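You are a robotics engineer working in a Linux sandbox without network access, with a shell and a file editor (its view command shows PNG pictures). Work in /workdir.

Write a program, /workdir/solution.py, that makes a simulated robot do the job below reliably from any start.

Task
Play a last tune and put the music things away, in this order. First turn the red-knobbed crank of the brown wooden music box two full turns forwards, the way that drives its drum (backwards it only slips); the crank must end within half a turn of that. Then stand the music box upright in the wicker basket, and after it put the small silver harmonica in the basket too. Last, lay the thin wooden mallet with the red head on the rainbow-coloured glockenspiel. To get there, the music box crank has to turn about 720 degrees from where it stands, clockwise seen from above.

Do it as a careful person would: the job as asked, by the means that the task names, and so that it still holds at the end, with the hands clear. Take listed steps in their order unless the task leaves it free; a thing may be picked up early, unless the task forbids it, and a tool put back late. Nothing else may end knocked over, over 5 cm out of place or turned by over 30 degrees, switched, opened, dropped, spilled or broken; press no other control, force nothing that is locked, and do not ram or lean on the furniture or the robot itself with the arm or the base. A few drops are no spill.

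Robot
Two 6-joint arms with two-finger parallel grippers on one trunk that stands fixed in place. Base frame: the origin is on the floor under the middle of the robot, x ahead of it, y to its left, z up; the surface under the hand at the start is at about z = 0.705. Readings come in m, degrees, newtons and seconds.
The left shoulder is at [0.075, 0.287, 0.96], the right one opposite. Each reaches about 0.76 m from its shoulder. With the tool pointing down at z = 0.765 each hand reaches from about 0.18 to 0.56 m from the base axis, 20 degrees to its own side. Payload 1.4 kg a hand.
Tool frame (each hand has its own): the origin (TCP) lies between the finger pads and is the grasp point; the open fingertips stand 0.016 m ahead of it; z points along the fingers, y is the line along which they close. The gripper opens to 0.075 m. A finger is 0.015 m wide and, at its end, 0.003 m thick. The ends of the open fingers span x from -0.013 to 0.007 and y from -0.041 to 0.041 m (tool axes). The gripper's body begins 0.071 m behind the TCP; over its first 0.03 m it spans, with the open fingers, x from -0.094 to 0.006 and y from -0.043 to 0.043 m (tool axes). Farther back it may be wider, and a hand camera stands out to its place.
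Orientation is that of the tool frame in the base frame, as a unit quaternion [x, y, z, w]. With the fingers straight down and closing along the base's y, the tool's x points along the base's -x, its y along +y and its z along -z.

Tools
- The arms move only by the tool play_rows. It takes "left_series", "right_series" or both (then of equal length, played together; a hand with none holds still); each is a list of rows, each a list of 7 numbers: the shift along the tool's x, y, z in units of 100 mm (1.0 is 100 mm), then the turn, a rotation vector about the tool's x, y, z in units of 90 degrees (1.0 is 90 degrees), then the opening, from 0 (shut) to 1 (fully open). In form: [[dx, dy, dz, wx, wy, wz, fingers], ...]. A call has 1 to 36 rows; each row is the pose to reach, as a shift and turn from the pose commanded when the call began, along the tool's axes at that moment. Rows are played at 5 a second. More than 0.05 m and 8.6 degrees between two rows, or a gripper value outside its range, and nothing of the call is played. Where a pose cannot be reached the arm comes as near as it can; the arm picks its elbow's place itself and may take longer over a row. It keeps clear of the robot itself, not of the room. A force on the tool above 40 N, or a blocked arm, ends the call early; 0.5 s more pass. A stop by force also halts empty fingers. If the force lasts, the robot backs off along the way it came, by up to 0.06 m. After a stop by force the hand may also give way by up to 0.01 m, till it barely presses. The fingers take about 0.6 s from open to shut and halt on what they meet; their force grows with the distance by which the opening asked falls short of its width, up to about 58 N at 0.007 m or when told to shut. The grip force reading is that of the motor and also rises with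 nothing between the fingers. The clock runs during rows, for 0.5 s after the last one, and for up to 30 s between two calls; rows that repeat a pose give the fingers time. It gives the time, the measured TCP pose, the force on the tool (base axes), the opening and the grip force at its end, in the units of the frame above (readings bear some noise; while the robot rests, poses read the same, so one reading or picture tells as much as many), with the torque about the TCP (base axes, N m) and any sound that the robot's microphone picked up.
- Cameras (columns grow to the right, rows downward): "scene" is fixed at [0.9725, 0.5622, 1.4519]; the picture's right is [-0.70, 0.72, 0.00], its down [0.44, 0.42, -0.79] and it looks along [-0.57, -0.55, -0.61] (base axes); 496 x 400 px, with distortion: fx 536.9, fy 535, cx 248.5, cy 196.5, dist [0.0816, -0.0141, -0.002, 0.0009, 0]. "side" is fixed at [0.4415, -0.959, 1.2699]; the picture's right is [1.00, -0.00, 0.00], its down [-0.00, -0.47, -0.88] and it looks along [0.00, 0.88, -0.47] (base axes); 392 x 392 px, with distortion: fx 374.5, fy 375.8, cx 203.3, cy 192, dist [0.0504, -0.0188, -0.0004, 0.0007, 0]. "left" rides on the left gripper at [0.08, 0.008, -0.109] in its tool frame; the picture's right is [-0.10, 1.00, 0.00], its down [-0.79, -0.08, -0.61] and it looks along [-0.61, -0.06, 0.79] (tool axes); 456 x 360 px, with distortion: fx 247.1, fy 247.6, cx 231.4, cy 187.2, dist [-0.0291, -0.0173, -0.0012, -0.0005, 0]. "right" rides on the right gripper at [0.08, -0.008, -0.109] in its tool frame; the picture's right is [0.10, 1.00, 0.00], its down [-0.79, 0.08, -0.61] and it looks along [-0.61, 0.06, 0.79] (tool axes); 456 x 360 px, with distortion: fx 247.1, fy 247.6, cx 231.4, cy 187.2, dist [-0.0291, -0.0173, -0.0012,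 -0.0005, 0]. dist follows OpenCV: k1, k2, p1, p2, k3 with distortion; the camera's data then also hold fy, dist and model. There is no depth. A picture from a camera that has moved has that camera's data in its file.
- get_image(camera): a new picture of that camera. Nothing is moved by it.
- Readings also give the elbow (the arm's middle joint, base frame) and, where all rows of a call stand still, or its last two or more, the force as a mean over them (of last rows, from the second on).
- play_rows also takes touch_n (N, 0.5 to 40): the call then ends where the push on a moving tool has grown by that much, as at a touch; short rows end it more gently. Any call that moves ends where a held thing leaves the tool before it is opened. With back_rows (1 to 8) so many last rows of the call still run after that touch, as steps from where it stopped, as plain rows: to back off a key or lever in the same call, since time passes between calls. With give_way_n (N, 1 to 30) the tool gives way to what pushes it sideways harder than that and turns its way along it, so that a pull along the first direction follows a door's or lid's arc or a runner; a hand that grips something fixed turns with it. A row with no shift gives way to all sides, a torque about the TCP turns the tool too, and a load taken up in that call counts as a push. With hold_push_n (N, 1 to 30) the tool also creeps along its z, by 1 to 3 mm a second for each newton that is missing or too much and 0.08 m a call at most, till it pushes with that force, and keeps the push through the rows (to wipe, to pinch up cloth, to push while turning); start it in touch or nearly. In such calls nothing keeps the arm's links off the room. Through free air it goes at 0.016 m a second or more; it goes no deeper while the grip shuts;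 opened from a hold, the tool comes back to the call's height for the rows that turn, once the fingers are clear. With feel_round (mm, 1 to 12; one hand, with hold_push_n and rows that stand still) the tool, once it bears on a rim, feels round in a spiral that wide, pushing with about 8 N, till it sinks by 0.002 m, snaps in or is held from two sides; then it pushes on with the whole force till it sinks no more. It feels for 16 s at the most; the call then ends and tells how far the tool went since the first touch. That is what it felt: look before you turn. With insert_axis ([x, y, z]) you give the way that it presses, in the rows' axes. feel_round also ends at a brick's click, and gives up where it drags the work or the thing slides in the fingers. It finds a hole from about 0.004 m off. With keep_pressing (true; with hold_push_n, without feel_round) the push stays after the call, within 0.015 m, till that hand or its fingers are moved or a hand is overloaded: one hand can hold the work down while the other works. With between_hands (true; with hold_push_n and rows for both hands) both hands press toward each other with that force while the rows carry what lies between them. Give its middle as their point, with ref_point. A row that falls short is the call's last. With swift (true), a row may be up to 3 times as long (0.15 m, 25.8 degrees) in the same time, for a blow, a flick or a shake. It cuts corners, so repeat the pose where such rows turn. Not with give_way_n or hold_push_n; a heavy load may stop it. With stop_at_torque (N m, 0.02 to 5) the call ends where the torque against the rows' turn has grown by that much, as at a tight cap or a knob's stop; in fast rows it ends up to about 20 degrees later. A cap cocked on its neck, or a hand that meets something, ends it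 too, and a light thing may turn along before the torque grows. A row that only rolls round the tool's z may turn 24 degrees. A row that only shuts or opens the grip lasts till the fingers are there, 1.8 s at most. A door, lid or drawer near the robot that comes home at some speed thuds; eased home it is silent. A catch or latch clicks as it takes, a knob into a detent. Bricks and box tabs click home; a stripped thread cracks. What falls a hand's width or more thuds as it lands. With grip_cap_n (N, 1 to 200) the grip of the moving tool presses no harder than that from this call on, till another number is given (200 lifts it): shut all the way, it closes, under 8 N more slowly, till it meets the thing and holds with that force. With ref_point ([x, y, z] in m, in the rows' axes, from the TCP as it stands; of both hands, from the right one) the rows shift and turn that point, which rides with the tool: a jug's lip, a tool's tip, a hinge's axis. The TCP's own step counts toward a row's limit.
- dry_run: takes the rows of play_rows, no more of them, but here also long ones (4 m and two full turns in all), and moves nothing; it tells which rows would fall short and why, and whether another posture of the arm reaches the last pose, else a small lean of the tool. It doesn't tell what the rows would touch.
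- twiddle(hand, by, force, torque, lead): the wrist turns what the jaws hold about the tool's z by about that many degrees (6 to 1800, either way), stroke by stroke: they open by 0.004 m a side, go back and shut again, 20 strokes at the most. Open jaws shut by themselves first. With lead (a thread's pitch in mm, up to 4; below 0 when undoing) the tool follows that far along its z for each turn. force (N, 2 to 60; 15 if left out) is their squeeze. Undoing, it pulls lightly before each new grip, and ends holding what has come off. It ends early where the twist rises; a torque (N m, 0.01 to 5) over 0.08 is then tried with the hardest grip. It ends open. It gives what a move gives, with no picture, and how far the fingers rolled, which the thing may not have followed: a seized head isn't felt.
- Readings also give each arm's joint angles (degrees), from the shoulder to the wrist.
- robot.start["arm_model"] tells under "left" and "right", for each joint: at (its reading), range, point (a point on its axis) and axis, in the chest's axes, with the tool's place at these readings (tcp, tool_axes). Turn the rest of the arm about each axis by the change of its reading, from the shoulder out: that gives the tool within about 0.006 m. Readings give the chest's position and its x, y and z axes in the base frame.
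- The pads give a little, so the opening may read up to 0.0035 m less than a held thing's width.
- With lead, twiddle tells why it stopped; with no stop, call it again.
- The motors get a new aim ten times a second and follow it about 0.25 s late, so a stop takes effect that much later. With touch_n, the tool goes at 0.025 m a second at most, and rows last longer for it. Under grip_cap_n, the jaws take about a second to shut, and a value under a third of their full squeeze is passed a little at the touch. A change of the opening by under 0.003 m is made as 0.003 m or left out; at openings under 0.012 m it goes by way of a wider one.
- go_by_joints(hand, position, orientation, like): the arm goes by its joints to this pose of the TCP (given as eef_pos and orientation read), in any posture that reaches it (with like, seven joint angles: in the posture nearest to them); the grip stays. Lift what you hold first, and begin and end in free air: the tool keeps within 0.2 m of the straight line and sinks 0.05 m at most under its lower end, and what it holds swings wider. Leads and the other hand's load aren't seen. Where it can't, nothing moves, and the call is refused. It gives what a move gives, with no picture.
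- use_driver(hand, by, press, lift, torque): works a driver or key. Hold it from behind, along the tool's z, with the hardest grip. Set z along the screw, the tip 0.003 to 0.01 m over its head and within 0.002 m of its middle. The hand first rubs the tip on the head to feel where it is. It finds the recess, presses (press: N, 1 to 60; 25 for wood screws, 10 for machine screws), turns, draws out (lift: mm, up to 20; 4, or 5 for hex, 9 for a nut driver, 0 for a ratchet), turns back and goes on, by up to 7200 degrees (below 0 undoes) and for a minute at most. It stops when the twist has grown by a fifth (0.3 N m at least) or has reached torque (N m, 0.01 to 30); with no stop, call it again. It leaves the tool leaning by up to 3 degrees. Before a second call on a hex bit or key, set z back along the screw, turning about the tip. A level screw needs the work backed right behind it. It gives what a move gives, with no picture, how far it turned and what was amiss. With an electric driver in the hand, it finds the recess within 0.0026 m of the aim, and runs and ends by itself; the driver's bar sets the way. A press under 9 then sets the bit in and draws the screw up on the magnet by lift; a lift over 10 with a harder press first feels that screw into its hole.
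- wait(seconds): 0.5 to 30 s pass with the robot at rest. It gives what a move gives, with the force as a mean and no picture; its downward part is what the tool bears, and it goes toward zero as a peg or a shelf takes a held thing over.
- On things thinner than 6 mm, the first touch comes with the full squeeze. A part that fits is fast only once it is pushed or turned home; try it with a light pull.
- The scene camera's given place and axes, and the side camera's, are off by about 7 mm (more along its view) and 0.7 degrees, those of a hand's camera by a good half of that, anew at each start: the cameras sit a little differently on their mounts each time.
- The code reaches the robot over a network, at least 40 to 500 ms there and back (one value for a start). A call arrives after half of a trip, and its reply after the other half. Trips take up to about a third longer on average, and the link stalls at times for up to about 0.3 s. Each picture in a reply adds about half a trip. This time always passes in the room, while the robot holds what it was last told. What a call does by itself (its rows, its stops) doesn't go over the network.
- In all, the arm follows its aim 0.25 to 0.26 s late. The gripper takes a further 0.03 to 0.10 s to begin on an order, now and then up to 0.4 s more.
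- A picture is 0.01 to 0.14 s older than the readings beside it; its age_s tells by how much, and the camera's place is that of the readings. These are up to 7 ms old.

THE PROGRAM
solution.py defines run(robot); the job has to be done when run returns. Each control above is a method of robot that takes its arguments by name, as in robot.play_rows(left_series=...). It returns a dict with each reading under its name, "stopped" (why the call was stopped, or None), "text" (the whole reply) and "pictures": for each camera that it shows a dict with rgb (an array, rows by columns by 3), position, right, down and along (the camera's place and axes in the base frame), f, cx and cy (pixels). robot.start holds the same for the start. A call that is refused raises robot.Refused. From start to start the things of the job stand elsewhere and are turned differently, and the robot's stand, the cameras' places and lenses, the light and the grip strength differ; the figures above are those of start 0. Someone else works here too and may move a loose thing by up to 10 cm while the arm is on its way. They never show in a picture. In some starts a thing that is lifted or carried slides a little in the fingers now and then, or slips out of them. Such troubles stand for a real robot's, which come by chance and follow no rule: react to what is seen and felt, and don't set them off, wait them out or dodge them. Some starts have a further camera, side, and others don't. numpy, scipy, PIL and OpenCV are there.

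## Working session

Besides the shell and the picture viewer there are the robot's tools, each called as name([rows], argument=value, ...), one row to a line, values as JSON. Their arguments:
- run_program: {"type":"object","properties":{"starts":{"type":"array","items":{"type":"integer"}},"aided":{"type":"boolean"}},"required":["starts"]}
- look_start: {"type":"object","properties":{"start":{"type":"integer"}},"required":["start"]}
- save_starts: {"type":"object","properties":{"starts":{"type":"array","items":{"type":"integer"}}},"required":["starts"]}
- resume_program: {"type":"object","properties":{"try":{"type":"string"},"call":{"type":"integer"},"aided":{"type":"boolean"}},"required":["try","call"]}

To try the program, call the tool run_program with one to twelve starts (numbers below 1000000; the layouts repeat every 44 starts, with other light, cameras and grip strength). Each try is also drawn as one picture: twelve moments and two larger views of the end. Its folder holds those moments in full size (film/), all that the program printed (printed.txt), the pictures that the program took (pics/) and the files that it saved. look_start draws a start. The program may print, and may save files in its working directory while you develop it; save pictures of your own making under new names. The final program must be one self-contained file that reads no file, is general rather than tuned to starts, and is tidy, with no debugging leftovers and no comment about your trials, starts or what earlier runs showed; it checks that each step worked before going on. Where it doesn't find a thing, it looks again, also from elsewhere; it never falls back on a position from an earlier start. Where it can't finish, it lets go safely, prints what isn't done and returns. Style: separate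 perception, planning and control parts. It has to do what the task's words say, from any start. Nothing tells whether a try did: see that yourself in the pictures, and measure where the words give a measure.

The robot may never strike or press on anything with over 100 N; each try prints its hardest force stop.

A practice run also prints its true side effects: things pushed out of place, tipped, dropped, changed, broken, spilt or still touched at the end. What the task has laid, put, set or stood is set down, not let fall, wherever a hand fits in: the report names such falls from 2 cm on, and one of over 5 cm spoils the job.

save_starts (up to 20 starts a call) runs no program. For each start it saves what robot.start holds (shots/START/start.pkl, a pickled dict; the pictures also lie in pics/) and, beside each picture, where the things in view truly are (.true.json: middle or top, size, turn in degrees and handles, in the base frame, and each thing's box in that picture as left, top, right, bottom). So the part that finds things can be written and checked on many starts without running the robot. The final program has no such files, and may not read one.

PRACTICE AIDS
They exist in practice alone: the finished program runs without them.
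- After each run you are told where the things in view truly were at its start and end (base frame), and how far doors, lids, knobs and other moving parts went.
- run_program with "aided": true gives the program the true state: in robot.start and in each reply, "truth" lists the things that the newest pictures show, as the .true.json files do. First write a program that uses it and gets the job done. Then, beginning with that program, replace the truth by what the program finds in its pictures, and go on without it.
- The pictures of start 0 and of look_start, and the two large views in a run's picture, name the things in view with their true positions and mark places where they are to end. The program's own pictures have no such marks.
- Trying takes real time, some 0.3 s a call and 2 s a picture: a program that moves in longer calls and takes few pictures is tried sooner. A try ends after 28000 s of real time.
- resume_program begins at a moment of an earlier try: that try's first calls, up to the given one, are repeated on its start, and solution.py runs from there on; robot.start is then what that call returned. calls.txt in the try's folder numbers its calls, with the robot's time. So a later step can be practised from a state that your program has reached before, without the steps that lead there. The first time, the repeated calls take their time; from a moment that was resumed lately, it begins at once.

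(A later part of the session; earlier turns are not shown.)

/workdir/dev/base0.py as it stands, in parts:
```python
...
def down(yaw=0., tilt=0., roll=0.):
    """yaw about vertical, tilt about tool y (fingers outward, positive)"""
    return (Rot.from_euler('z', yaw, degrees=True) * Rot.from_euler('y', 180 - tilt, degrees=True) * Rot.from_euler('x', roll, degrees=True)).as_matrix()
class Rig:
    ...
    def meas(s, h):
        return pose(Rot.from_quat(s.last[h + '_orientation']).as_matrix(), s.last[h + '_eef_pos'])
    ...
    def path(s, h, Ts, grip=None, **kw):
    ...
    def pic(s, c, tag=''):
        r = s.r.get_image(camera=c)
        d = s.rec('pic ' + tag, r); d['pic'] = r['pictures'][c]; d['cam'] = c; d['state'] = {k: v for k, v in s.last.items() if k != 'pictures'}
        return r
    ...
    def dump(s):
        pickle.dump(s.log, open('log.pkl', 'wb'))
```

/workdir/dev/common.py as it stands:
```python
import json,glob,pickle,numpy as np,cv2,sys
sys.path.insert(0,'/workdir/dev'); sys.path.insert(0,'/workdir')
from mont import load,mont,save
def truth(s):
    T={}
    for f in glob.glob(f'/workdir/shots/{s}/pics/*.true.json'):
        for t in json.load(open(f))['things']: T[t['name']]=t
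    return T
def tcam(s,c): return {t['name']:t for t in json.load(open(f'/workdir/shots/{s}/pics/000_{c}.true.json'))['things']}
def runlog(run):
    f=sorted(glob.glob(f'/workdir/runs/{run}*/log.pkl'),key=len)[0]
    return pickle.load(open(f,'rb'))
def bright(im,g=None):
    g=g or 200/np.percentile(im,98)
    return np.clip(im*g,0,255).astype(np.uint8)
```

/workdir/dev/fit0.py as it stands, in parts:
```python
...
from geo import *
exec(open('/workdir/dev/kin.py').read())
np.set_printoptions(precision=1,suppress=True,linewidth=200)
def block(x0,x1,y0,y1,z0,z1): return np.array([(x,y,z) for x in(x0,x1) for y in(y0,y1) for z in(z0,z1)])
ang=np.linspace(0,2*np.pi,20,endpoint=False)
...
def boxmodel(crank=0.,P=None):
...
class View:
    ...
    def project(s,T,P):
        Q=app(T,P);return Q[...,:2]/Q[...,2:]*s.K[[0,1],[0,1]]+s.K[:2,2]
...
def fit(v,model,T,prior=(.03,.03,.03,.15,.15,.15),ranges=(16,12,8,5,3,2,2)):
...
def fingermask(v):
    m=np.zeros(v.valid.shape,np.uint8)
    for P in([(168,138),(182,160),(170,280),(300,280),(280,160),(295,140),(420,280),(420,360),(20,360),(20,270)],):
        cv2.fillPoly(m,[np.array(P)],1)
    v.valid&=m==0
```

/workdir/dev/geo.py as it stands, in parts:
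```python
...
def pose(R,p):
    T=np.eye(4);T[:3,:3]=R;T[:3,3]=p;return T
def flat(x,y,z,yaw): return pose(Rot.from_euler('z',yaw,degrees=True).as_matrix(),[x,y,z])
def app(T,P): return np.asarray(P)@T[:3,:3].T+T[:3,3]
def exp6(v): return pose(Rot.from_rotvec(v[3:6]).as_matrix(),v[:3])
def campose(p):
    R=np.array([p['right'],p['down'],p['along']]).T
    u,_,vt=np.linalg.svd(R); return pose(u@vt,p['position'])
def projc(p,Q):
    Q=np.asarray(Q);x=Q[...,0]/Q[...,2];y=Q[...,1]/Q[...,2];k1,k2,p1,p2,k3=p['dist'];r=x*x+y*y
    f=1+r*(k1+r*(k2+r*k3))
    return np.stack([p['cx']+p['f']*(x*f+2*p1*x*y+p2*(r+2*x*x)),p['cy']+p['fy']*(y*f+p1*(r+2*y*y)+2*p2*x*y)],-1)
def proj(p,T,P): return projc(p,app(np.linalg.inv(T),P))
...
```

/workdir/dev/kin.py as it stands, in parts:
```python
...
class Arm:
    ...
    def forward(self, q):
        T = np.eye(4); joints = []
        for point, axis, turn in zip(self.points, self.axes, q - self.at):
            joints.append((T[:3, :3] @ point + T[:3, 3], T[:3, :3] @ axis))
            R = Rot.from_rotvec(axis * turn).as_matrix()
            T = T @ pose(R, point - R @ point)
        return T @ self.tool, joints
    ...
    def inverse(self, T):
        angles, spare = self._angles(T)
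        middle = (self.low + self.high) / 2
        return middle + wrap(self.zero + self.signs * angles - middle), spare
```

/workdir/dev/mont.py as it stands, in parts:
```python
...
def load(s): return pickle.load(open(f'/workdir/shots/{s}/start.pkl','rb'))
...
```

View /workdir/v/a.png

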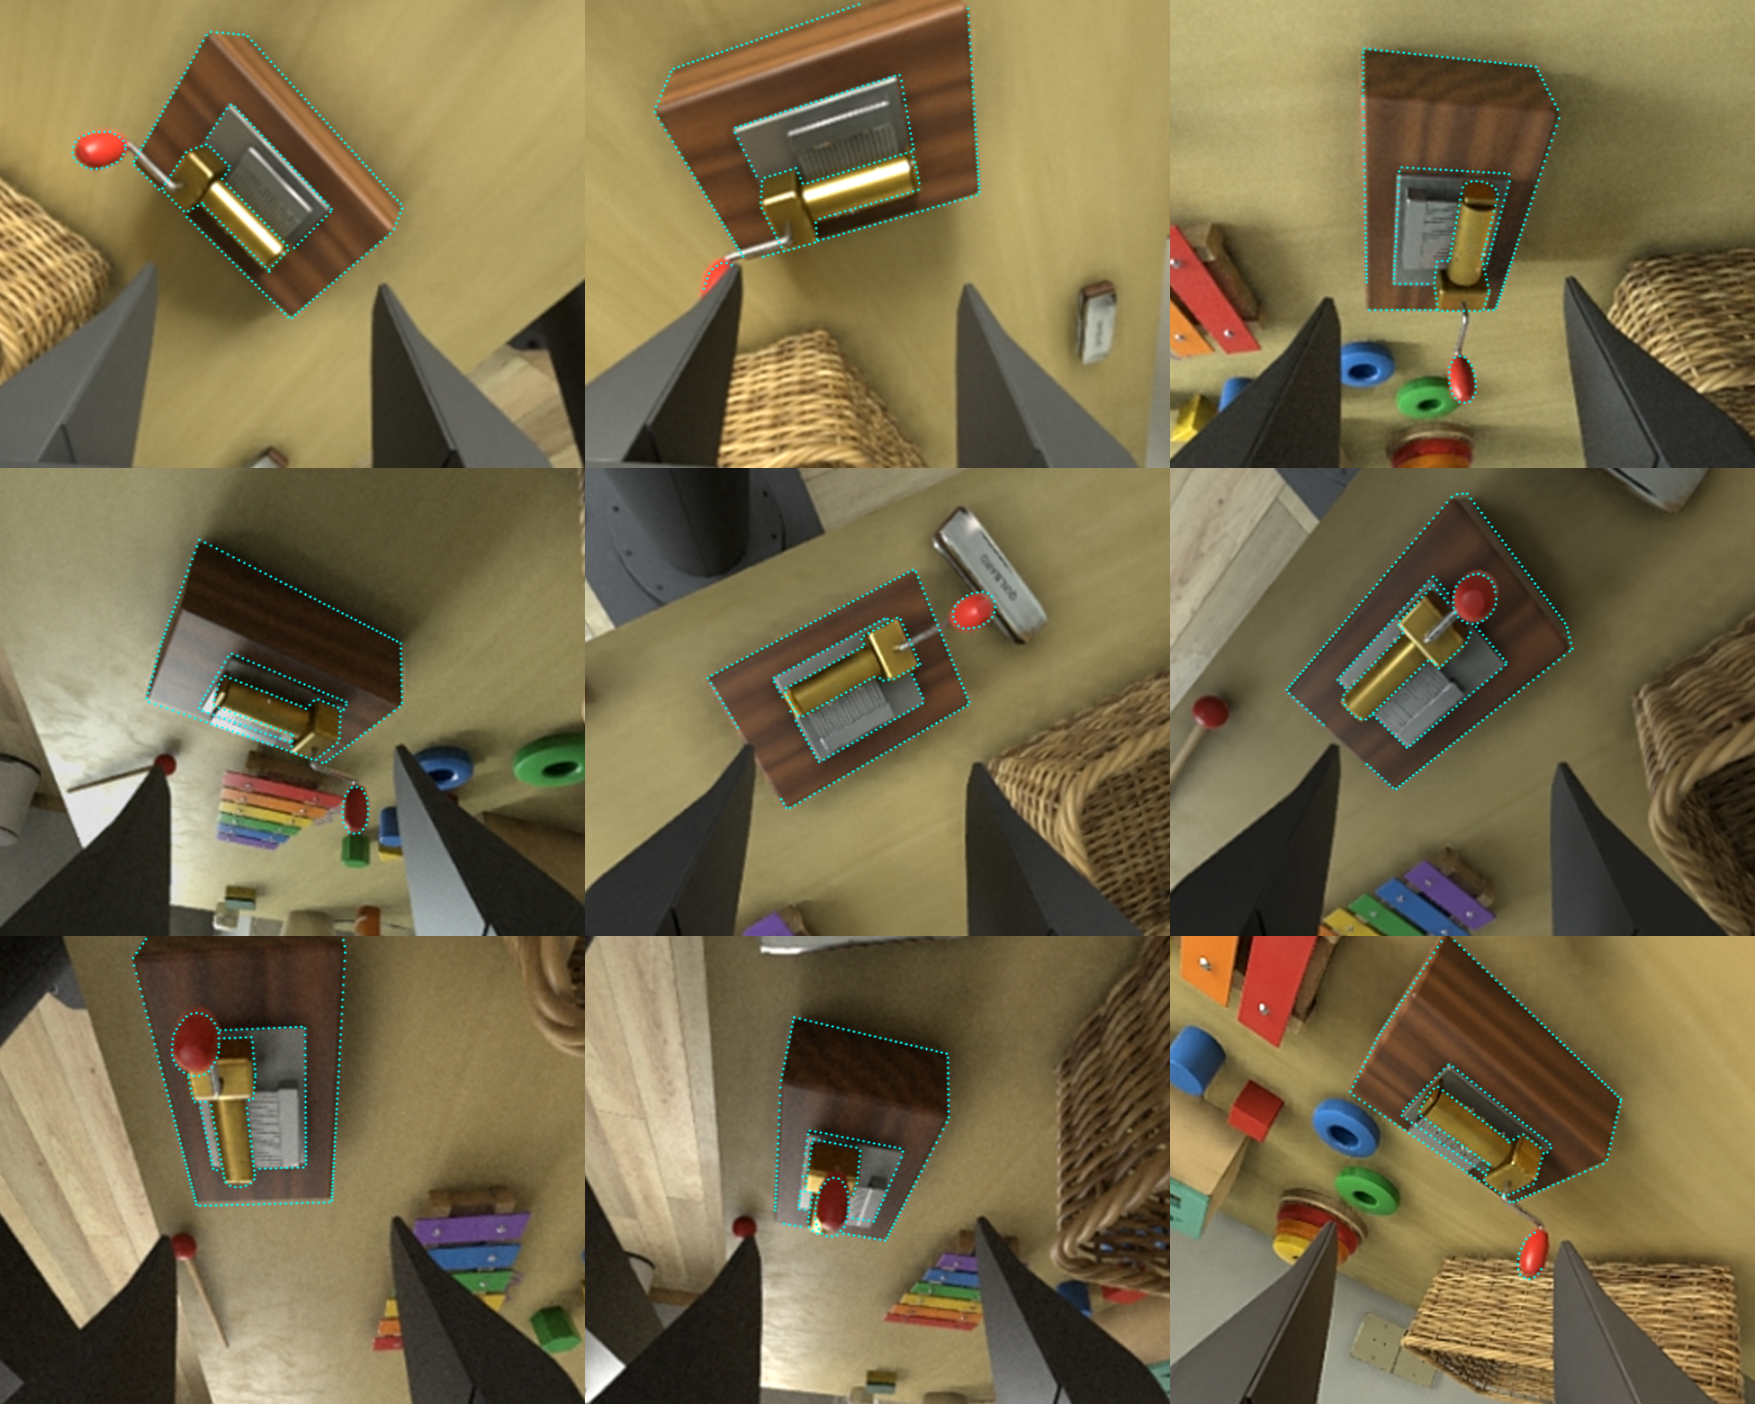

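```bash
cd /workdir/dev; cat > ref0.py <<'E'
from fit0 import *
import re
out=[o for o in pickle.load(open('err0.pkl','rb')) if o['q']>.45]
keys=[k for k in dict.fromkeys(re.findall(r"g\('(\w+)'",open('fit0.py').read())) if k not in('wx','kr')]
P={}
vs=[View(o['d']['pic']) for o in out]
for v in vs:fingermask(v)
for it in range(4):
    Hs=np.eye(len(keys))/.001**2;gs=np.zeros(len(keys));M=boxmodel(P=P);Ms=[boxmodel(P={**P,k:P.get(k,0)+1e-4}) for k in keys]
    for o,v in zip(out,vs):
        T,q,H,(S,u,tgt,st,r)=fit(v,M,o['T'],ranges=(3,2,2));o.update(T=T,q=q,H=H);n=S[:,3:5]
        def pts(M):
            V=np.vstack([m[1] for m in M]);b=np.r_[0,np.cumsum([len(m[1]) for m in M])][S[:,5].astype(int)-1]
            return V[b+S[:,6].astype(int)]*(1-S[:,8:9])+V[b+S[:,7].astype(int)]*S[:,8:9]
        f=lambda T,M:(v.project(T,pts(M))*n).sum(1)-tgt
        r=f(T,M);A=np.array([(f(T@exp6(e*1e-5),M)-r)/1e-5 for e in np.eye(6)]).T;Bm=np.array([(f(T,m)-r)/1e-4 for m in Ms]).T
        w=np.sqrt(np.clip(st/.05,0,1)**2/(1+(r/1)**2)**2);A*=w[:,None];Bm*=w[:,None];r=r*w
        Pr=np.eye(len(r))-A@np.linalg.pinv(A);Hs+=Bm.T@Pr@Bm;gs+=Bm.T@Pr@r
    d=-np.linalg.solve(Hs,gs)
    for k,x in zip(keys,d):P[k]=P.get(k,0)+x
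    print(np.mean([o['q'] for o in out]),{k:round(float(x)*1000,1) for k,x in P.items()})
pickle.dump(out,open('err1.pkl','wb'))
E
python3 ref0.py
cat > err1.py <<'E'
from fit0 import *
out=pickle.load(open('err1.pkl','rb'))
def log6(T): return np.r_[T[:3,3],Rot.from_matrix(T[:3,:3]).as_rotvec()]
for s in(5,13,1):
  for h in('right','left'):
    st0=load(s);A=Arm(st0['arm_model'][h],st0['chest position']);O=[o for o in out if o['s']==s and o['d']['cam']==h]
    X=np.mean([np.linalg.inv(pose(Rot.from_quat(o['d']['state'][h+'_orientation']).as_matrix(),o['d']['state'][h+'_eef_pos']))@campose(o['d']['pic']) for o in O],0)
    X=pose(Rot.from_matrix(X[:3,:3]).as_matrix(),X[:3,3])
    for o in O:
        o['Tr']=campose(o['d']['pic'])@np.linalg.inv(X);o['q']=A.inverse(o['Tr'])[0];o['Tt']=o['B']@np.linalg.inv(o['T'])@np.linalg.inv(X)
    if h=='right' and s==5:
      for o in O: print(np.degrees(o['q']),np.degrees(A.inverse(o['Tt'])[0]-o['q']),(o['Tt'][:3,3]-o['Tr'][:3,3])*1000)
    E=np.array([np.r_[(o['Tt'][:3,3]-o['Tr'][:3,3])*1000,Rot.from_matrix(o['Tt'][:3,:3]@o['Tr'][:3,:3].T).as_rotvec(degrees=True)] for o in O])
    print(s,h,'raw mean',E.mean(0),'sd',E.std(0))
    def res(x):
        r=[]
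        for o in O:
            Tm=A.forward(o['q']+x[:6])[0]@X@exp6(x[6:12]);Tt=flat(x[12],x[13],x[15],0)@o['B']@flat(0,0,0,np.degrees(x[14]))@np.linalg.inv(o['T'])
            Tm=Tm@np.linalg.inv(X);Tt=Tt@np.linalg.inv(X)
            r.append(np.r_[(Tm[:3,3]-Tt[:3,3])*1000,Rot.from_matrix(Tm[:3,:3]@Tt[:3,:3].T).as_rotvec(degrees=True)*3])
        return np.r_[np.ravel(r),x[6:9]/.003,x[9:12]/.005,x[12:14]/.0005,x[14]/.005,x[15]/.0005]
    R=least_squares(res,np.zeros(16));x=R.x
    print('   dq',np.degrees(x[:6]),'mount',x[6:9]*1000,np.degrees(x[9:12]),'res',R.fun[:6*len(O)].reshape(-1,6).std(0)/[1,1,1,3,3,3])
E
python3 err1.py
```

```text
0.7363779838056729 {'wy': -0.0, 'wz': -0.8, 'px0': 0.6, 'px1': -0.3, 'py': -0.2, 'pz': 0.3, 'dr': 0.1, 'dx0': 0.3, 'gx0': 0.0, 'gx1': -0.4, 'gy0': 0.2, 'gy1': 0.1, 'k0': -0.8, 'r0': 0.4, 'k1': -0.6, 'r1': 0.1, 'k2': -0.1, 'r2': -0.1, 'k3': -1.2, 'r3': 0.1, 'k4': -0.8, 'r4': -0.3}
0.7673763314018223 {'wy': -0.1, 'wz': -1.2, 'px0': 0.9, 'px1': -0.4, 'py': -0.2, 'pz': 0.4, 'dr': 0.1, 'dx0': 0.3, 'gx0': 0.0, 'gx1': -0.7, 'gy0': 0.2, 'gy1': 0.2, 'k0': -1.3, 'r0': 0.6, 'k1': -0.9, 'r1': 0.1, 'k2': 0.1, 'r2': -0.2, 'k3': -1.9, 'r3': 0.1, 'k4': -1.5, 'r4': -0.4}
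0.7775521240402826 {'wy': -0.1, 'wz': -1.5, 'px0': 1.0, 'px1': -0.5, 'py': -0.3, 'pz': 0.4, 'dr': 0.1, 'dx0': 0.4, 'gx0': 0.0, 'gx1': -0.9, 'gy0': 0.3, 'gy1': 0.2, 'k0': -1.6, 'r0': 0.7, 'k1': -1.0, 'r1': 0.2, 'k2': 0.2, 'r2': -0.3, 'k3': -2.4, 'r3': 0.2, 'k4': -2.1, 'r4': -0.3}
0.781550827705736 {'wy': -0.1, 'wz': -1.6, 'px0': 1.2, 'px1': -0.6, 'py': -0.3, 'pz': 0.4, 'dr': 0.2, 'dx0': 0.3, 'gx0': 0.0, 'gx1': -1.0, 'gy0': 0.3, 'gy1': 0.3, 'k0': -1.8, 'r0': 0.8, 'k1': -1.0, 'r1': 0.2, 'k2': 0.4, 'r2': -0.3, 'k3': -2.7, 'r3': 0.3, 'k4': -2.5, 'r4': -0.1}
[ 32.5  17.1 105.   27.   92.6   2.2] [ 1.4 -1.4  1.   1.7  3.3  2.5] [-10.9  -3.6   1.6]
[ 38.5  19.1 108.2  28.6  97.  -29. ] [ 1.1 -0.4 -0.6  3.5  2.8  2.1] [-8.9 -6.1  3.9]
[ 44.5  21.8 103.4  35.3  97.7 -71.9] [-0.  -0.2 -0.7  3.5  1.9  1.2] [ -4.4 -11.4   3.1]
[ 35.3  23.4  97.1  43.3  89.  -70.7] [ 0.4 -0.3 -1.1  3.9  2.1  1.3] [-7.3 -8.8  5.5]
[ 38.9   3.3 135.1   8.6  87.8 -70.2] [ 0.2 -1.2  0.5  3.1  2.3  1.2] [ -7.6 -13.1  -1.3]
[ 44.2   6.5 139.7 -10.7  94.9 -69.4] [ 0.9 -0.5  1.2  1.5  3.5  1.7] [ -7.6 -11.6  -5.8]
[ 47.7  24.5  96.4  35.7 111.1   1. ] [ 1.8 -0.5  1.4  0.7  3.8  2.8] [-9.7 -3.3 -0.9]
[ 56.6  35.5  86.5  48.2 124.    2.6] [ 1.   2.2 -3.3  4.7  2.6  2.3] [-3.3 -1.   2.9]
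[ 54.8  44.3  73.5  54.5 129.   10.2] [ 0.1 -1.1  0.2  1.8  0.4  0.2] [-3.7 -5.   7.7]
[ 48.9  41.5  76.4  55.3 117.9 -10.1] [ 1.7 -1.1  2.6  0.   3.2  2.2] [-10.3  -3.3   1.8]
[ 49.1  44.   68.   63.  110.5 -13.7] [ 0.7  2.1 -4.3  5.1  2.1  2.1] [-2.9 -1.8  5.9]
[ 45.8  52.1  54.   71.1 107.6 -28.4] [ 0.9  0.1 -0.5  2.1  2.1  2. ] [-6.  -2.5  4.5]
[ 31.6  50.9  55.6  64.8  76.2 -27.1] [ 0.5  0.  -1.4  3.2  2.2  1.6] [-6.6 -5.   5.6]
[22.3 43.6 71.  56.  78.4 50.9] [-0.1  2.1 -6.1  6.7  0.8  0.7] [ 0.4 -2.7  9.5]
[ 43.5  34.   84.   47.4 117.3  54.5] [ 1.3  0.7 -2.3  4.   2.5  1.7] [-5.3 -0.1  5.9]
[ 25.3  23.5 102.8  32.4  90.   59.1] [-0.  -0.1 -3.4  6.2  0.8  0.8] [-4.1 -4.2 11.5]
[ 15.1  23.2 103.1  43.3  66.9  93.6] [ 0.1  0.7 -2.2  2.7  2.   1. ] [ 3.1 -3.5  0.4]
[ 14.8  25.7 103.3  35.   62.2  98.3] [ 0.2  0.5 -2.5  3.5  2.3  1.1] [ 3.4 -3.4  1.1]
[ 10.3  41.6  76.4  65.8  65.7 107.4] [ 0.4 -0.6 -3.   3.3  3.1  1.4] [ 2.9 -4.  11.6]
[ 53.9  50.3  61.3  75.8 114.8 -99.1] [-0.2 -0.2 -0.9  2.8  2.   0.9] [ 1.4 -8.8 10.1]
5 right raw mean [-4.4 -5.2  4.2 -2.4  0.3 -1.3] sd [4.4 3.6 4.4 0.5 1.1 0.6]
   dq [ 0.   0.  -0.1  1.6  1.9  0.7] mount [ 5.2  3.2 -5.6] [ 0.2  0.1 -0. ] res [2.  1.7 3.5 0.5 0.9 0.4]
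5 left raw mean [-0.2 11.8 -2.3 -0.   3.3  1.7] sd [2.6 3.7 4.3 1.  1.1 0.5]
   dq [-1.7  0.5 -0.1  2.1 -1.9  1. ] mount [-0.   1.3 -2.7] [0.3 0.  0. ] res [2.7 3.  2.8 0.8 1.  0.4]
13 right raw mean [  0.3 -12.5   2.9  -1.7   1.3  -0.6] sd [3.4 5.2 2.8 0.9 0.8 0.2]
   dq [-1.2  0.8  0.4  1.2  0.3  0.2] mount [  0.5   1.3 -11.1] [-0.3  0.3  0.2] res [1.  1.5 1.  0.5 0.3 0.2]
13 left raw mean [ 5.4 14.5  1.2  3.2  1.5 -1. ] sd [5.6 4.  3.4 0.7 0.6 0.2]
   dq [-1.5  1.2 -1.3  3.4  0.4 -1.5] mount [ 1.1 -2.2 -6.4] [ 0.  -0.2 -0.2] res [1.5 1.5 1.7 0.4 0.3 0.2]
1 right raw mean [-4.7 -2.3  2.8 -2.1 -2.5  4.4] sd [5.1 3.7 2.9 0.6 1.  0.4]
   dq [ 0.4 -0.9  2.  -2.1  0.2 -5.5] mount [ 1.3 -2.9 -8.1] [-0.3  0.1  0. ] res [1.1 1.5 0.7 0.3 0.3 0.2]
1 left raw mean [-5.3 -5.6  9.  -0.2 -4.1 -0.7] sd [1.6 2.  1.7 0.7 0.7 0.3]
   dq [ 0.7 -2.4  4.2 -5.   0.6 -2.1] mount [-0.4  2.5 -2.1] [-0.  -0.5 -0.4] res [2.  2.3 1.5 0.6 0.4 0.3]
```

```bash
cd /workdir/dev; cat > tri.py <<'E'
from fit0 import *
L=[d for d in runlog('005_start13') if d['tag']=='pic fingers' and d['cam']=='right']
p=L[0]['pic'];st=L[0]['state'];X=np.linalg.inv(pose(Rot.from_quat(st['right_orientation']).as_matrix(),st['right_eef_pos']))@campose(p)
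w=[.053,.026,0,.075];off=[(0,0),(912,0),(0,460),(912,460)]
O={'tipL':(-1,[(368,50),(1326,54),(459,517),(1245,507)]),'tipR':(1,[(551,65),(1420,61),(464,517),(1498,527)]),
'kinkL':(-1,[(330,103),(1297,105),(441,568),(1200,563)]),'kinkR':(1,[(585,121),(1450,117),(485,573),(1535,583)]),
'shL':(-1,[(215,208),(1195,215),(352,682),(1072,665)]),'shR':(1,[(714,252),(1563,252),(584,708),(1677,712)]),
'cornL':(-1,[(165,300),(1155,305),(325,770),(1013,753)]),'cornR':(1,[(729,285),(1574,283),(591,745),(1693,745)]),
'barL':(-1,[(508,290),(1493,293),(651,757),(1360,747)]),'inR':(1,[(631,282),(1472,281),(484,741),(1599,744)]),
'in2R':(1,[(541,98),(1411,95),None,(1486,560)]),'in2L':(-1,[(374,85),(1330,88),None,(1250,541)])}
for n,(s,U) in O.items():
    def f(x): return np.ravel([proj(p,X,x+[0,s*w[i]/2,0])-((np.array(u)-off[i]+.5)/2-.5+(0,130)) for i,u in enumerate(U) if u])
    r=least_squares(f,np.array([0,0,-.02]),x_scale=.001);print(n,r.x*1000,np.abs(r.fun).max().round(1))
E
python3 tri.py
python3 - <<'E'
from fit0 import *
import os
ims=[]
for s in range(60):
    d=load(s)
    for c in('scene','side'):
      for h in('left','right'):
        p=d['pictures'][c];T=pose(Rot.from_quat(d[h+'_orientation']).as_matrix(),d[h+'_eef_pos']);C=campose(p)
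        Q=app(np.linalg.inv(C),app(T,[-.02,0,-.09]));u=projc(p,Q);r=int(.15*p['f']/Q[2])
        if Q[2]>0 and min(u[0]-r*.8,u[1]-r*.7)>0 and u[0]+r*.8<p['rgb'].shape[1] and u[1]+r<p['rgb'].shape[0]: ims.append((r,s,c,h,np.linalg.inv(T)@C))
ims.sort(key=lambda a:-a[0])
for i in ims[:10]:print(i[:4],i[4][:3,3]*100)
E
```

```text
tipL [ 2.5 -1.5 18.4] 0.6
tipR [ 2.4  0.5 19. ] 0.4
kinkL [  4.7  -6.2 -11.4] 2.0
kinkR [ 0.6  6.5 -5.5] 1.4
shL [  1.6 -22.3 -44.8] 1.3
shR [  3.5  23.7 -49.4] 1.7
cornL [  0.8 -23.6 -64. ] 1.3
cornR [  3.   23.8 -56.7] 2.4
barL [  1.6  34.7 -58.7] 0.4
inR [  4.1   3.9 -57.8] 2.1
in2R [-10.7  -0.1  19.6] 0.3
in2L [-8.3  0.1 16.3] 0.3
(153, 2, 'side', 'right') [ 20.3 -39.6 -35.5]
(134, 29, 'side', 'right') [ 20.7 -48.4 -22.5]
(113, 59, 'scene', 'left') [ 32.9  44.8 -34.5]
(107, 14, 'side', 'left') [ 16.7  58.7 -27.6]
(102, 51, 'scene', 'left') [-32.3  46.1 -41.2]
(100, 12, 'scene', 'left') [ -0.8  57.4 -43.5]
(99, 22, 'scene', 'left') [-50.1  25.4 -68.4]
(96, 37, 'side', 'left') [ 40.5  55.4 -15.3]
(94, 2, 'scene', 'left') [-37.7  30.8 -63.2]
(94, 7, 'scene', 'left') [-38.1  39.6 -48.9]
```

```bash
cd /workdir/dev; cat > fr.py <<'E'
from fit0 import *
np.set_printoptions(precision=2)
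for s in (5,13,1):
  for h in('right','left'):
    st0=load(s);A=Arm(st0['arm_model'][h],st0['chest position']);L=[d for d in runlog(f'005_start{s}') if d['tag']=='pic box' and d['cam']==h]
    qc=np.array([A.inverse(d['cmd'][h])[0] for d in L]);qm=np.array([np.radians(d['state'][h+'_joint angles'])[A.used] for d in L])
    e=np.degrees(qm-qc)[1:];dq=np.degrees(np.diff(qc,axis=0))
    up=[e[dq[:,j]>2,j] for j in range(6)];dn=[e[dq[:,j]<-2,j] for j in range(6)]
    print(s,h,'band',np.array([(b.mean()-a.mean())/2 for a,b in zip(up,dn)]),'bias',np.array([(b.mean()+a.mean())/2 for a,b in zip(up,dn)]),'sd',np.array([(b.std()+a.std())/2 for a,b in zip(up,dn)]))
E
python3 fr.py
```

```text
5 right band [0.26 0.76 0.38 0.31 0.39 0.31] bias [ 0.02  0.21 -0.07  0.02 -0.01  0.01] sd [0.07 0.16 0.24 0.3  0.14 0.13]
5 left band [0.26 0.73 0.41 0.27 0.4  0.37] bias [0.04 0.07 0.12 0.03 0.09 0.03] sd [0.05 0.11 0.28 0.21 0.16 0.11]
13 right band [0.24 0.58 0.39 0.26 0.4  0.37] bias [-0.01  0.03 -0.04  0.2  -0.05  0.03] sd [0.08 0.09 0.2  0.2  0.17 0.17]
13 left band [0.28 0.62 0.36 0.33 0.37 0.28] bias [ 0.04  0.08  0.03 -0.02  0.03  0.05] sd [0.09 0.2  0.2  0.22 0.16 0.14]
1 right band [0.22 0.77 0.25 0.26 0.43 0.32] bias [-0.04  0.2  -0.02  0.18 -0.01 -0.09] sd [0.05 0.23 0.44 0.35 0.17 0.08]
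1 left band [0.24 0.78 0.34 0.18 0.49 0.34] bias [-0.06  0.09  0.18 -0.    0.09 -0.03] sd [0.06 0.13 0.24 0.23 0.14 0.14]
```

```bash
cd /workdir
python3 - <<'E'
s=open('/workdir/dev/fit0.py').read(); s=s[s.index('def block'):]
g=open('/workdir/dev/geo.py').read()
open('/workdir/dev/lib1.py','w').write(g+open('/workdir/dev/base0.py').read()+open('/workdir/dev/kin.py').read()+s+'''
LOG=open('out.txt','w')
def say(*a): print(*a,file=LOG,flush=True)
np.set_printoptions(precision=1,suppress=True,linewidth=200)
BAND=np.radians([.25,.7,.35,.28,.4,.33])
class Rig2(Rig):
    def __init__(s,robot):
        super().__init__(robot);s.A={h:Arm(robot.start['arm_model'][h],robot.start['chest position']) for h in s.cmd}
        s.goal={h:s.cmd[h].copy() for h in s.cmd};s.lead={h:np.zeros(6) for h in s.cmd};s.tr={t['name']:t for t in robot.start['truth']}
    def q(s,h): return np.radians(s.last[h+'_joint angles'])[s.A[h].used]
    def rec(s,tag,r):
        for t in r.get('truth',[]): s.tr[t['name']]=t
        return super().rec(tag,r)
    def follow(s,h,Ts,grip=None,**kw):
        A=s.A[h];q0=s.q(h);out=[];lead=A.inverse(s.cmd[h])[0]-q0
        for T in Ts:
            q=A.inverse(T)[0];lead=np.clip(lead+3*(q-q0),-BAND,BAND);q0=q;out.append(A.forward(q+lead)[0])
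        s.goal[h]=Ts[-1];return s.path(h,out,grip,**kw)
    def line(s,h,T,grip=None,step=.025,astep=6.,hold=1,**kw):
        T0=s.goal[h];rv=Rot.from_matrix(T0[:3,:3].T@T[:3,:3]).as_rotvec()
        n=int(max(1,np.ceil(np.linalg.norm(T[:3,3]-T0[:3,3])/step),np.ceil(np.degrees(np.linalg.norm(rv))/astep)))
        return s.follow(h,[pose(T0[:3,:3]@Rot.from_rotvec(rv*k/n).as_matrix(),T0[:3,3]+(T[:3,3]-T0[:3,3])*k/n) for k in range(1,n+1)]+[T]*hold,grip,**kw)
    def jmove(s,h,T,grip=None):
        A=s.A[h];q0=s.q(h);q=A.inverse(T)[0];n=int(np.abs(q-q0).sum()/.09)+2
        return s.follow(h,[A.forward(q0+(q-q0)*k/n)[0] for k in range(1,n+1)]+[T],grip)
    def jaw(s,h,o,n=4,**kw): return s.path(h,[s.cmd[h]]*n,o,**kw)
    def show(s,h,tag=''):
        M=s.meas(h);C=s.goal[h]
        say(tag,'t',s.last['time'],'err',(M[:3,3]-C[:3,3])*1000,Rot.from_matrix(M[:3,:3]@C[:3,:3].T).as_rotvec(degrees=True),'F',s.last[h+'_wrist_force'],'w',s.last[h+'_gripper_width'],s.last[h+'_grasp_force'],s.last['stopped'],[l for l in s.last['text'].split('\\n') if 'sound' in l or 'hear' in l])
    def box(s,h,B,crank=0.,tag=''):
        p=s.pic(h,tag)['pictures'][h];v=View(p);fingermask(v);T0=np.linalg.inv(v.pose)@B;best=None
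        for dx,dy in[(0,0),(.012,0),(-.012,0),(0,.012),(0,-.012)]:
            r=fit(v,boxmodel(crank),pose(np.eye(3),[dx,dy,0])@T0)
            if best is None or r[1]>best[1]:best=r
            if best[1]>.75:break
        t=s.tr['music box'];say('  fit',tag,round(best[1],2),'true',t['centre'],t['yaw'],t['tilt'],'crank',s.tr['music box crank']['now'],'drum',s.tr.get('music box drum',{}).get('now'))
        return v.pose@best[0]
''')
E
cat > dev/e3.py <<'E'
def run(robot):
    g=Rig2(robot);h='right'
    g.jmove('left',pose(down(60),[0.15,0.52,1.0]))
    t=g.tr['music box'];B=flat(*t['centre'][:2],.705,t['yaw'])
    up=lambda T,d:pose(T[:3,:3],T[:3,3]+[0,0,d])
    for name,G,op in [('drum',pose(down(0,10),[-.008,-.0015,.071]),.85),('gear',pose(down(0,10),[.024,.011,.074]),.7),('comb',pose(down(-90,0),[-.0075,-.016,.071]),.85)]:
        G0=pose(G[:3,:3],G[:3,3]+G[:3,:3]@[0,0,-.03]+[0,0,.05])
        g.line(h,up(g.goal[h],max(0,.87-g.goal[h][2,3])));g.jmove(h,B@G0,op);g.show(h,name);B=g.box(h,B)
        g.line(h,B@up(G,.03),step=.015);g.show(h,'low');B=g.box(h,B)
        g.line(h,B@up(G,-.002),step=.008);g.show(h,'down');g.box(h,B,tag='down')
        g.jaw(h,0.,5);g.show(h,'shut');B1=g.box(h,B,tag='shut');H=np.linalg.inv(g.meas(h))@B1;T=g.goal[h]
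        g.line(h,up(T,.035),step=.008,hold=4);g.show(h,'lift')
        def chk(tag):
            D=np.linalg.inv(H)@np.linalg.inv(g.meas(h))@g.box(h,g.meas(h)@H,tag=tag);say('   shift',D[:3,3]*1000,Rot.from_matrix(D[:3,:3]).as_rotvec(degrees=True))
        chk('lift');g.pic('side')
        g.line(h,up(T,.06),step=.03);g.line(h,up(T,.06)@exp6(np.r_[0,0,0,np.radians(30),0,0]),hold=5);g.show(h,'roll');chk('roll')
        g.line(h,up(T,.06)@exp6(np.r_[0,0,0,np.radians(-30),0,0]),hold=5);g.show(h,'roll-');chk('roll-')
        g.line(h,up(T,.04),hold=5);chk('back');g.line(h,up(T,.002),step=.006);g.show(h,'set');g.jaw(h,op);g.show(h,'open');g.line(h,up(T,.03),step=.01);B=g.box(h,B)
    g.dump()
E
cat dev/lib1.py dev/e3.py > solution.py
```

```text
(no output)
```

run_program(starts=[0], aided=true)

```text
start 0: the program ran to its end; ended at 106 s after 71 calls; force stops 0; side effects: none; picture: runs/006_start0/film.png
truly, at the start (base frame, m): music box crank middle [0.365, -0.095, 0.812], turned to -0.0 degrees (shut 0.0, open 360.0); music box middle [0.341, -0.149, 0.744], turned 56.0 degrees; basket top [0.569, 0.172, 0.713], turned 49.0 degrees; harmonica middle [0.26, 0.149, 0.715], turned -14.0 degrees; wicker basket middle [0.569, 0.172, 0.77], turned 49.0 degrees; glockenspiel mallet middle [0.318, -0.415, 0.713], turned 100.0 degrees; toy glockenspiel middle [0.46, -0.384, 0.718], turned -90.0 degrees; music box drum middle [0.328, -0.149, 0.769], turned to 0.0 degrees (shut 0.0, open 360.0); blue stacking ring middle [0.585, -0.214, 0.714], turned -90.0 degrees; blue cylinder block middle [0.608, -0.337, 0.724], turned -73.0 degrees; red cube block middle [0.63, -0.284, 0.721], turned -90.0 degrees
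truly, at the end (base frame, m): music box crank middle [0.361, -0.104, 0.812], turned to 0.7 degrees (shut 0.0, open 360.0); music box middle [0.337, -0.158, 0.744], turned 55.0 degrees; basket top [0.569, 0.172, 0.713], turned 49.0 degrees; harmonica middle [0.26, 0.149, 0.715], turned -14.0 degrees; wicker basket middle [0.569, 0.172, 0.77], turned 49.0 degrees; glockenspiel mallet middle [0.318, -0.415, 0.713], turned 100.0 degrees; toy glockenspiel middle [0.46, -0.384, 0.718], turned -90.0 degrees; music box drum middle [0.324, -0.158, 0.769], turned to 0.1 degrees (shut 0.0, open 360.0); blue stacking ring middle [0.585, -0.214, 0.714], turned -90.0 degrees; middle birch drawer middle [0.381, -0.328, 0.591], slid to 0.0 (shut 0.0, open 0.304); red cube block middle [0.63, -0.284, 0.721], turned -90.0 degrees; blue cylinder block middle [0.608, -0.337, 0.724], turned -73.0 degrees; green stacking ring middle [0.665, -0.159, 0.714], turned -90.0 degrees; left birch drawer middle [0.381, 0.094, 0.591], slid to 0.0 (shut 0.0, open 0.304); yellow triangle block middle [0.635, -0.387, 0.724], turned -56.0 degrees; green hexagon block middle [0.608, -0.443, 0.724], turned -39.0 degrees
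truly, parts that move: music box crank turns from 0 (shut) to 360 (open) degrees: -0 at the start, -0 to 0.8 on the way, 0.7 at the end; music box drum turns from 0 (shut) to 360 (open) degrees: 0 at the start, 0 to 0.1 on the way, 0.1 at the end; middle birch drawer slides from 0 (shut) to 304 (open) mm: 0 at the start, 0 to 0 on the way, 0 at the end; left birch drawer slides from 0 (shut) to 304 (open) mm: 0 at the start, 0 to 0 on the way, 0 at the end
```

```bash
cd /workdir; cat $(ls -d runs/* | tail -1)/out.txt
```

```text
drum t 16.7 err [-1.5  1.  -0.9] [-0.1  0.4  0. ] F [0.7, -1.5, 1.3] w 0.0641 0.0 None []
  fit  0.74 true [0.341, -0.149, 0.744] 56.0 0 crank -0.0 drum 0.0
low t 18.6 err [-1.5 -0.6 -2.3] [-0.1  0.4  0. ] F [-2.5, -2.7, 1.0] w 0.0641 0.1 None []
  fit  0.63 true [0.341, -0.149, 0.744] 56.0 0 crank -0.0 drum 0.0
down t 20.8 err [-0.8 -0.7  1.4] [-0.2  0.4 -0.1] F [2.4, 1.0, 5.6] w 0.0641 0.1 None []
  fit down 0.5 true [0.341, -0.149, 0.744] 56.0 0 crank -0.0 drum -0.0
shut t 22.9 err [-2.6  1.   1.3] [0.1 0.7 0.2] F [-0.9, -0.6, 4.4] w 0.0554 58.1 None []
  fit shut 0.52 true [0.342, -0.15, 0.744] 56.0 0 crank 0.1 drum 0.0
lift t 25.7 err [-4.2 -3.5 -6.4] [-0.6  1.1  0.1] F [-0.4, -0.2, -6.2] w 0.0554 58.0 None []
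  fit lift 0.46 true [0.339, -0.153, 0.77] 56.0 1 crank 0.1 drum 0.0
   shift [-1.2  0.6  1.2] [ 0.7  0.5 -0.2]
roll t 29.9 err [ -8.2  -1.  -10. ] [ 0.4  2.2 -0.1] F [0.0, -0.4, -1.4] w 0.0554 57.7 None []
  fit roll 0.57 true [0.347, -0.161, 0.792] 52.0 28 crank -0.0 drum 0.0
   shift [-1.8 -2.   1.6] [-1.8  0.7 -1.3]
roll- t 34.0 err [ 2.8 -2.5 -8. ] [-1.  -1.1  0.6] F [-3.5, 0.2, -3.6] w 0.0554 58.4 None []
  fit roll- 0.5 true [0.339, -0.142, 0.801] 60.0 27 crank 0.0 drum 0.0
   shift [-1.8  1.7  2. ] [ 2.   0.9 -0.3]
  fit back 0.49 true [0.34, -0.153, 0.776] 56.0 1 crank 0.1 drum 0.0
   shift [-0.8 -0.   0.5] [-0.2  0.3  0.1]
set t 39.9 err [-5.1 -2.4 -0.5] [-0.7  1.   0. ] F [-0.8, -0.5, 2.1] w 0.0554 57.4 None []
open t 41.5 err [-3.9 -2.5 -0.3] [-0.9  0.5  0.1] F [0.7, -0.1, 2.6] w 0.0634 0.1 None []
  fit  0.71 true [0.339, -0.153, 0.744] 56.0 0 crank 0.8 drum 0.0
gear t 46.6 err [-0.6  0.  -0.8] [-0.2 -0.3  0.1] F [-0.6, -2.0, 0.0] w 0.0526 0.1 None []
  fit  0.78 true [0.339, -0.153, 0.744] 56.0 0 crank 0.8 drum 0.0
low t 48.3 err [-0.8  0.9 -0.9] [0.1 0.3 0.1] F [-1.1, -0.2, 2.0] w 0.0526 0.1 None []
  fit  0.8 true [0.339, -0.153, 0.744] 56.0 0 crank 0.8 drum 0.0
down t 50.1 err [-0.7 -1.   2.1] [-0.2 -0.1  0.2] F [0.1, 0.3, 3.8] w 0.0522 0.0 None []
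  fit down 0.66 true [0.339, -0.153, 0.744] 56.0 0 crank 0.8 drum 0.0
shut t 52.3 err [-0.5 -0.   2. ] [ 0.1 -0.1 -0.1] F [-4.6, -2.1, 3.4] w 0.0295 57.9 None []
  fit shut 0.64 true [0.34, -0.154, 0.744] 55.0 0 crank 0.7 drum 0.1
lift t 55.2 err [-1.6 -2.  -6.7] [-0.3  0.5  0.2] F [0.0, 0.4, -5.2] w 0.0295 58.8 None []
  fit lift 0.62 true [0.338, -0.155, 0.77] 56.0 1 crank 0.7 drum 0.1
   shift [-0.3 -0.2 -0.8] [-0.3  0.9 -0.3]
roll t 59.4 err [-7.   1.6 -9.6] [ 1.1  1.8 -0.1] F [0.6, -0.8, -2.5] w 0.0295 58.5 None []
  fit roll 0.63 true [0.344, -0.162, 0.796] 51.0 28 crank 0.6 drum 0.1
   shift [-0.4 -0.5 -0.7] [-0.5  0.9 -0.2]
roll- t 63.4 err [ 4.7 -0.9 -8.7] [ 0.  -1.3  0.8] F [-4.1, -1.0, -3.1] w 0.0295 58.4 None []
  fit roll- 0.63 true [0.337, -0.143, 0.794] 60.0 28 crank 0.6 drum 0.1
   shift [-1.3 -1.8 -2.3] [-1.6  2.  -0.9]
  fit back 0.62 true [0.338, -0.155, 0.775] 55.0 1 crank 0.7 drum 0.1
   shift [-0.6 -0.6 -1. ] [-0.3  0.9 -0.3]
set t 69.1 err [-2.7 -0.7  0.7] [-0.1  0.5  0.3] F [-5.0, -3.1, 4.0] w 0.0295 57.3 None []
open t 70.7 err [-2.8 -0.5  0.8] [-0.2  0.4  0.5] F [-2.9, -1.7, 2.3] w 0.0526 0.0 None []
  fit  0.79 true [0.338, -0.155, 0.744] 56.0 0 crank 0.2 drum 0.1
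comb t 78.7 err [-2.2 -1.2 -2.7] [-0.3  0.4 -0. ] F [-0.5, 1.0, 1.2] w 0.0637 0.0 None []
  fit  0.7 true [0.338, -0.155, 0.744] 56.0 0 crank 0.2 drum 0.1
low t 80.8 err [-2.4  0.4 -0.5] [-0.1  0.3  0.2] F [-1.4, 0.8, 1.6] w 0.0637 0.0 None []
  fit  0.59 true [0.338, -0.155, 0.744] 56.0 0 crank 0.2 drum 0.1
down t 82.8 err [-1.5  0.2  5.3] [ 0.  -0.  -0.1] F [-1.2, -1.3, 6.7] w 0.0637 0.1 None []
  fit down 0.54 true [0.338, -0.155, 0.744] 56.0 0 crank 0.2 drum 0.1
shut t 85.2 err [0.3 1.5 5.5] [ 0.2 -0.2 -0.1] F [0.4, 0.1, 6.1] w 0.0457 58.0 None []
  fit shut 0.57 true [0.338, -0.155, 0.744] 55.0 0 crank 0.7 drum 0.1
lift t 88.0 err [-0.9 -4.1 -6.1] [-0.8  0.4 -0.1] F [-0.3, 0.5, -4.7] w 0.0457 58.2 None []
  fit lift 0.55 true [0.337, -0.16, 0.766] 56.0 1 crank 0.7 drum 0.1
   shift [-0.1 -0.1  0.1] [-0.2 -0.  -0.3]
roll t 92.5 err [  7.7   3.  -10. ] [ 0.4 -1.9 -0.4] F [-4.3, -2.2, -1.8] w 0.0457 58.8 None []
  fit roll 0.62 true [0.339, -0.166, 0.786] 53.0 29 crank 0.7 drum 0.1
   shift [-0.6  0.6  0.8] [-0.1  0.1 -0.5]
roll- t 96.7 err [-6.  -6.6 -9.6] [-2.6  1.3 -0.1] F [4.5, 2.3, -3.6] w 0.0457 57.6 None []
  fit roll- 0.63 true [0.337, -0.15, 0.795] 57.0 27 crank 0.7 drum 0.1
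   shift [-0.3  0.7  0.7] [-0.3  0.  -0.6]
  fit back 0.56 true [0.336, -0.161, 0.77] 56.0 2 crank 0.7 drum 0.1
   shift [0.  0.4 0. ] [-0.2 -0.  -0.4]
set t 102.6 err [-0.8 -1.4  4.1] [-0.5 -0.1 -0.1] F [-1.9, -1.4, 4.8] w 0.0457 57.9 None []
open t 105.0 err [-0.4 -2.4  4.8] [-0.7 -0.2 -0.2] F [-0.4, 0.2, 0.5] w 0.0637 0.1 None []
  fit  0.65 true [0.337, -0.158, 0.744] 55.0 0 crank 0.7 drum 0.1
```

```bash
cd /workdir
cat > dev/e4.py <<'E'
def run(robot):
    g=Rig2(robot);h='right';A=g.A[h]
    g.jmove('left',pose(down(60),[0.15,0.52,1.0]))
    t=g.tr['music box'];B=flat(*t['centre'][:2],.705,t['yaw'])
    up=lambda T,d:pose(T[:3,:3],T[:3,3]+[0,0,d])
    c=0.
    def hand(c,flip,lean):
        yaw=np.degrees(np.arctan2(B[1,0],B[0,0]))
        k=app(B,[.029+.032*np.cos(np.radians(c)),.011+.032*np.sin(np.radians(c)),.111])
        R=Rot.from_rotvec(np.radians(lean)*np.array([np.sin(.56),-np.cos(.56),0])).as_matrix()@down(yaw+c+180*(1-flip))
        return pose(R,k-R@[-.010,0,.003])
    # knob bearing relative to the arm = 24 + c
    for c1,flip,lean in [(-105,1,0),(-300,0,0),(-465,1,20),(-660,0,20),(-720,1,35)]:
        T=hand(c,flip,lean);g.line(h,up(g.goal[h],max(0,.86-g.goal[h][2,3])));g.jmove(h,up(T,.045),.42);g.show(h,f'stroke {c} {c1}')
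        B=g.box(h,B,np.radians(c));T=hand(c,flip,lean);g.line(h,T,step=.012);g.show(h,'in');g.box(h,B,np.radians(c),'in')
        n=int((c-c1+13)/7)+1
        g.follow(h,[hand(a,flip,lean) for a in np.linspace(c,c1-13,n+1)[1:]]+[hand(c1-13,flip,lean)]+[hand(c1-5,flip,lean)]);g.show(h,'end');c=c1
        g.box(h,B,np.radians(c),'end');g.pic('side')
        g.line(h,up(g.goal[h],.045),step=.012)
    g.box(h,B,np.radians(c));g.dump()
E
cat dev/lib1.py dev/e4.py > solution.py
```

```text
(no output)
```

run_program(starts=[0], aided=true)

```text
start 0: the program crashed; ended at 18 s after 8 calls; force stops 0; side effects: none; picture: runs/007_start0/film.png
truly, at the start (base frame, m): music box crank middle [0.365, -0.095, 0.812], turned to -0.0 degrees (shut 0.0, open 360.0); music box middle [0.341, -0.149, 0.744], turned 56.0 degrees; basket top [0.569, 0.172, 0.713], turned 49.0 degrees; harmonica middle [0.26, 0.149, 0.715], turned -14.0 degrees; wicker basket middle [0.569, 0.172, 0.77], turned 49.0 degrees; glockenspiel mallet middle [0.318, -0.415, 0.713], turned 100.0 degrees; toy glockenspiel middle [0.46, -0.384, 0.718], turned -90.0 degrees; music box drum middle [0.328, -0.149, 0.769], turned to 0.0 degrees (shut 0.0, open 360.0); blue stacking ring middle [0.585, -0.214, 0.714], turned -90.0 degrees; blue cylinder block middle [0.608, -0.337, 0.724], turned -73.0 degrees; red cube block middle [0.63, -0.284, 0.721], turned -90.0 degrees
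truly, at the end (base frame, m): music box crank middle [0.423, -0.015, 0.812], turned to -0.6 degrees (shut 0.0, open 360.0); music box middle [0.4, -0.07, 0.744], turned 57.0 degrees; basket top [0.569, 0.172, 0.713], turned 49.0 degrees; harmonica middle [0.26, 0.149, 0.715], turned -14.0 degrees; wicker basket middle [0.569, 0.172, 0.77], turned 49.0 degrees; glockenspiel mallet middle [0.318, -0.415, 0.713], turned 100.0 degrees; toy glockenspiel middle [0.46, -0.384, 0.718], turned -90.0 degrees; music box drum middle [0.387, -0.069, 0.769], turned to 0.0 degrees (shut 0.0, open 360.0); blue stacking ring middle [0.585, -0.214, 0.714], turned -90.0 degrees; left birch drawer middle [0.381, 0.094, 0.591], slid to 0.0 (shut 0.0, open 0.304); middle birch drawer middle [0.381, -0.328, 0.591], slid to 0.0 (shut 0.0, open 0.304); green stacking ring middle [0.665, -0.159, 0.714], turned -90.0 degrees; red cube block middle [0.63, -0.284, 0.721], turned -90.0 degrees; blue cylinder block middle [0.608, -0.337, 0.724], turned -73.0 degrees; yellow triangle block middle [0.635, -0.387, 0.724], turned -56.0 degrees; green hexagon block middle [0.608, -0.443, 0.724], turned -39.0 degrees
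truly, parts that move: music box crank turns from 0 (shut) to 360 (open) degrees: -0 at the start, -0.6 to -0 on the way, -0.6 at the end; music box drum turns from 0 (shut) to 360 (open) degrees: 0 at the start, 0 to 0 on the way, 0 at the end; left birch drawer slides from 0 (shut) to 304 (open) mm: 0 at the start, 0 to 0 on the way, 0 at the end; middle birch drawer slides from 0 (shut) to 304 (open) mm: 0 at the start, 0 to 0 on the way, 0 at the end
Traceback (most recent call last):
  File "solution.py", line 244, in run
    g.follow(h,[hand(a,flip,lean) for a in np.linspace(c,c1-13,n+1)[1:]]+[hand(c1-13,flip,lean)]+[hand(c1-5,flip,lean)]);g.show(h,'end');c=c1
    ~~~~~~~~^^^^^^^^^^^^^^^^^^^^^^^^^^^^^^^^^^^^^^^^^^^^^^^^^^^^^^^^^^^^^^^^^^^^^^^^^^^^^^^^^^^^^^^^^^^^^^^^^^^^^^^^^^^^
  File "solution.py", line 208, in follow
    s.goal[h]=Ts[-1];return s.path(h,out,grip,**kw)
                            ~~~~~~^^^^^^^^^^^^^^^^^
  File "solution.py", line 54, in path
    r = s.r.play_rows(**{h + '_series': rows}, **kw)
Refused: row 19 steps farther than a row can; nothing moved
```

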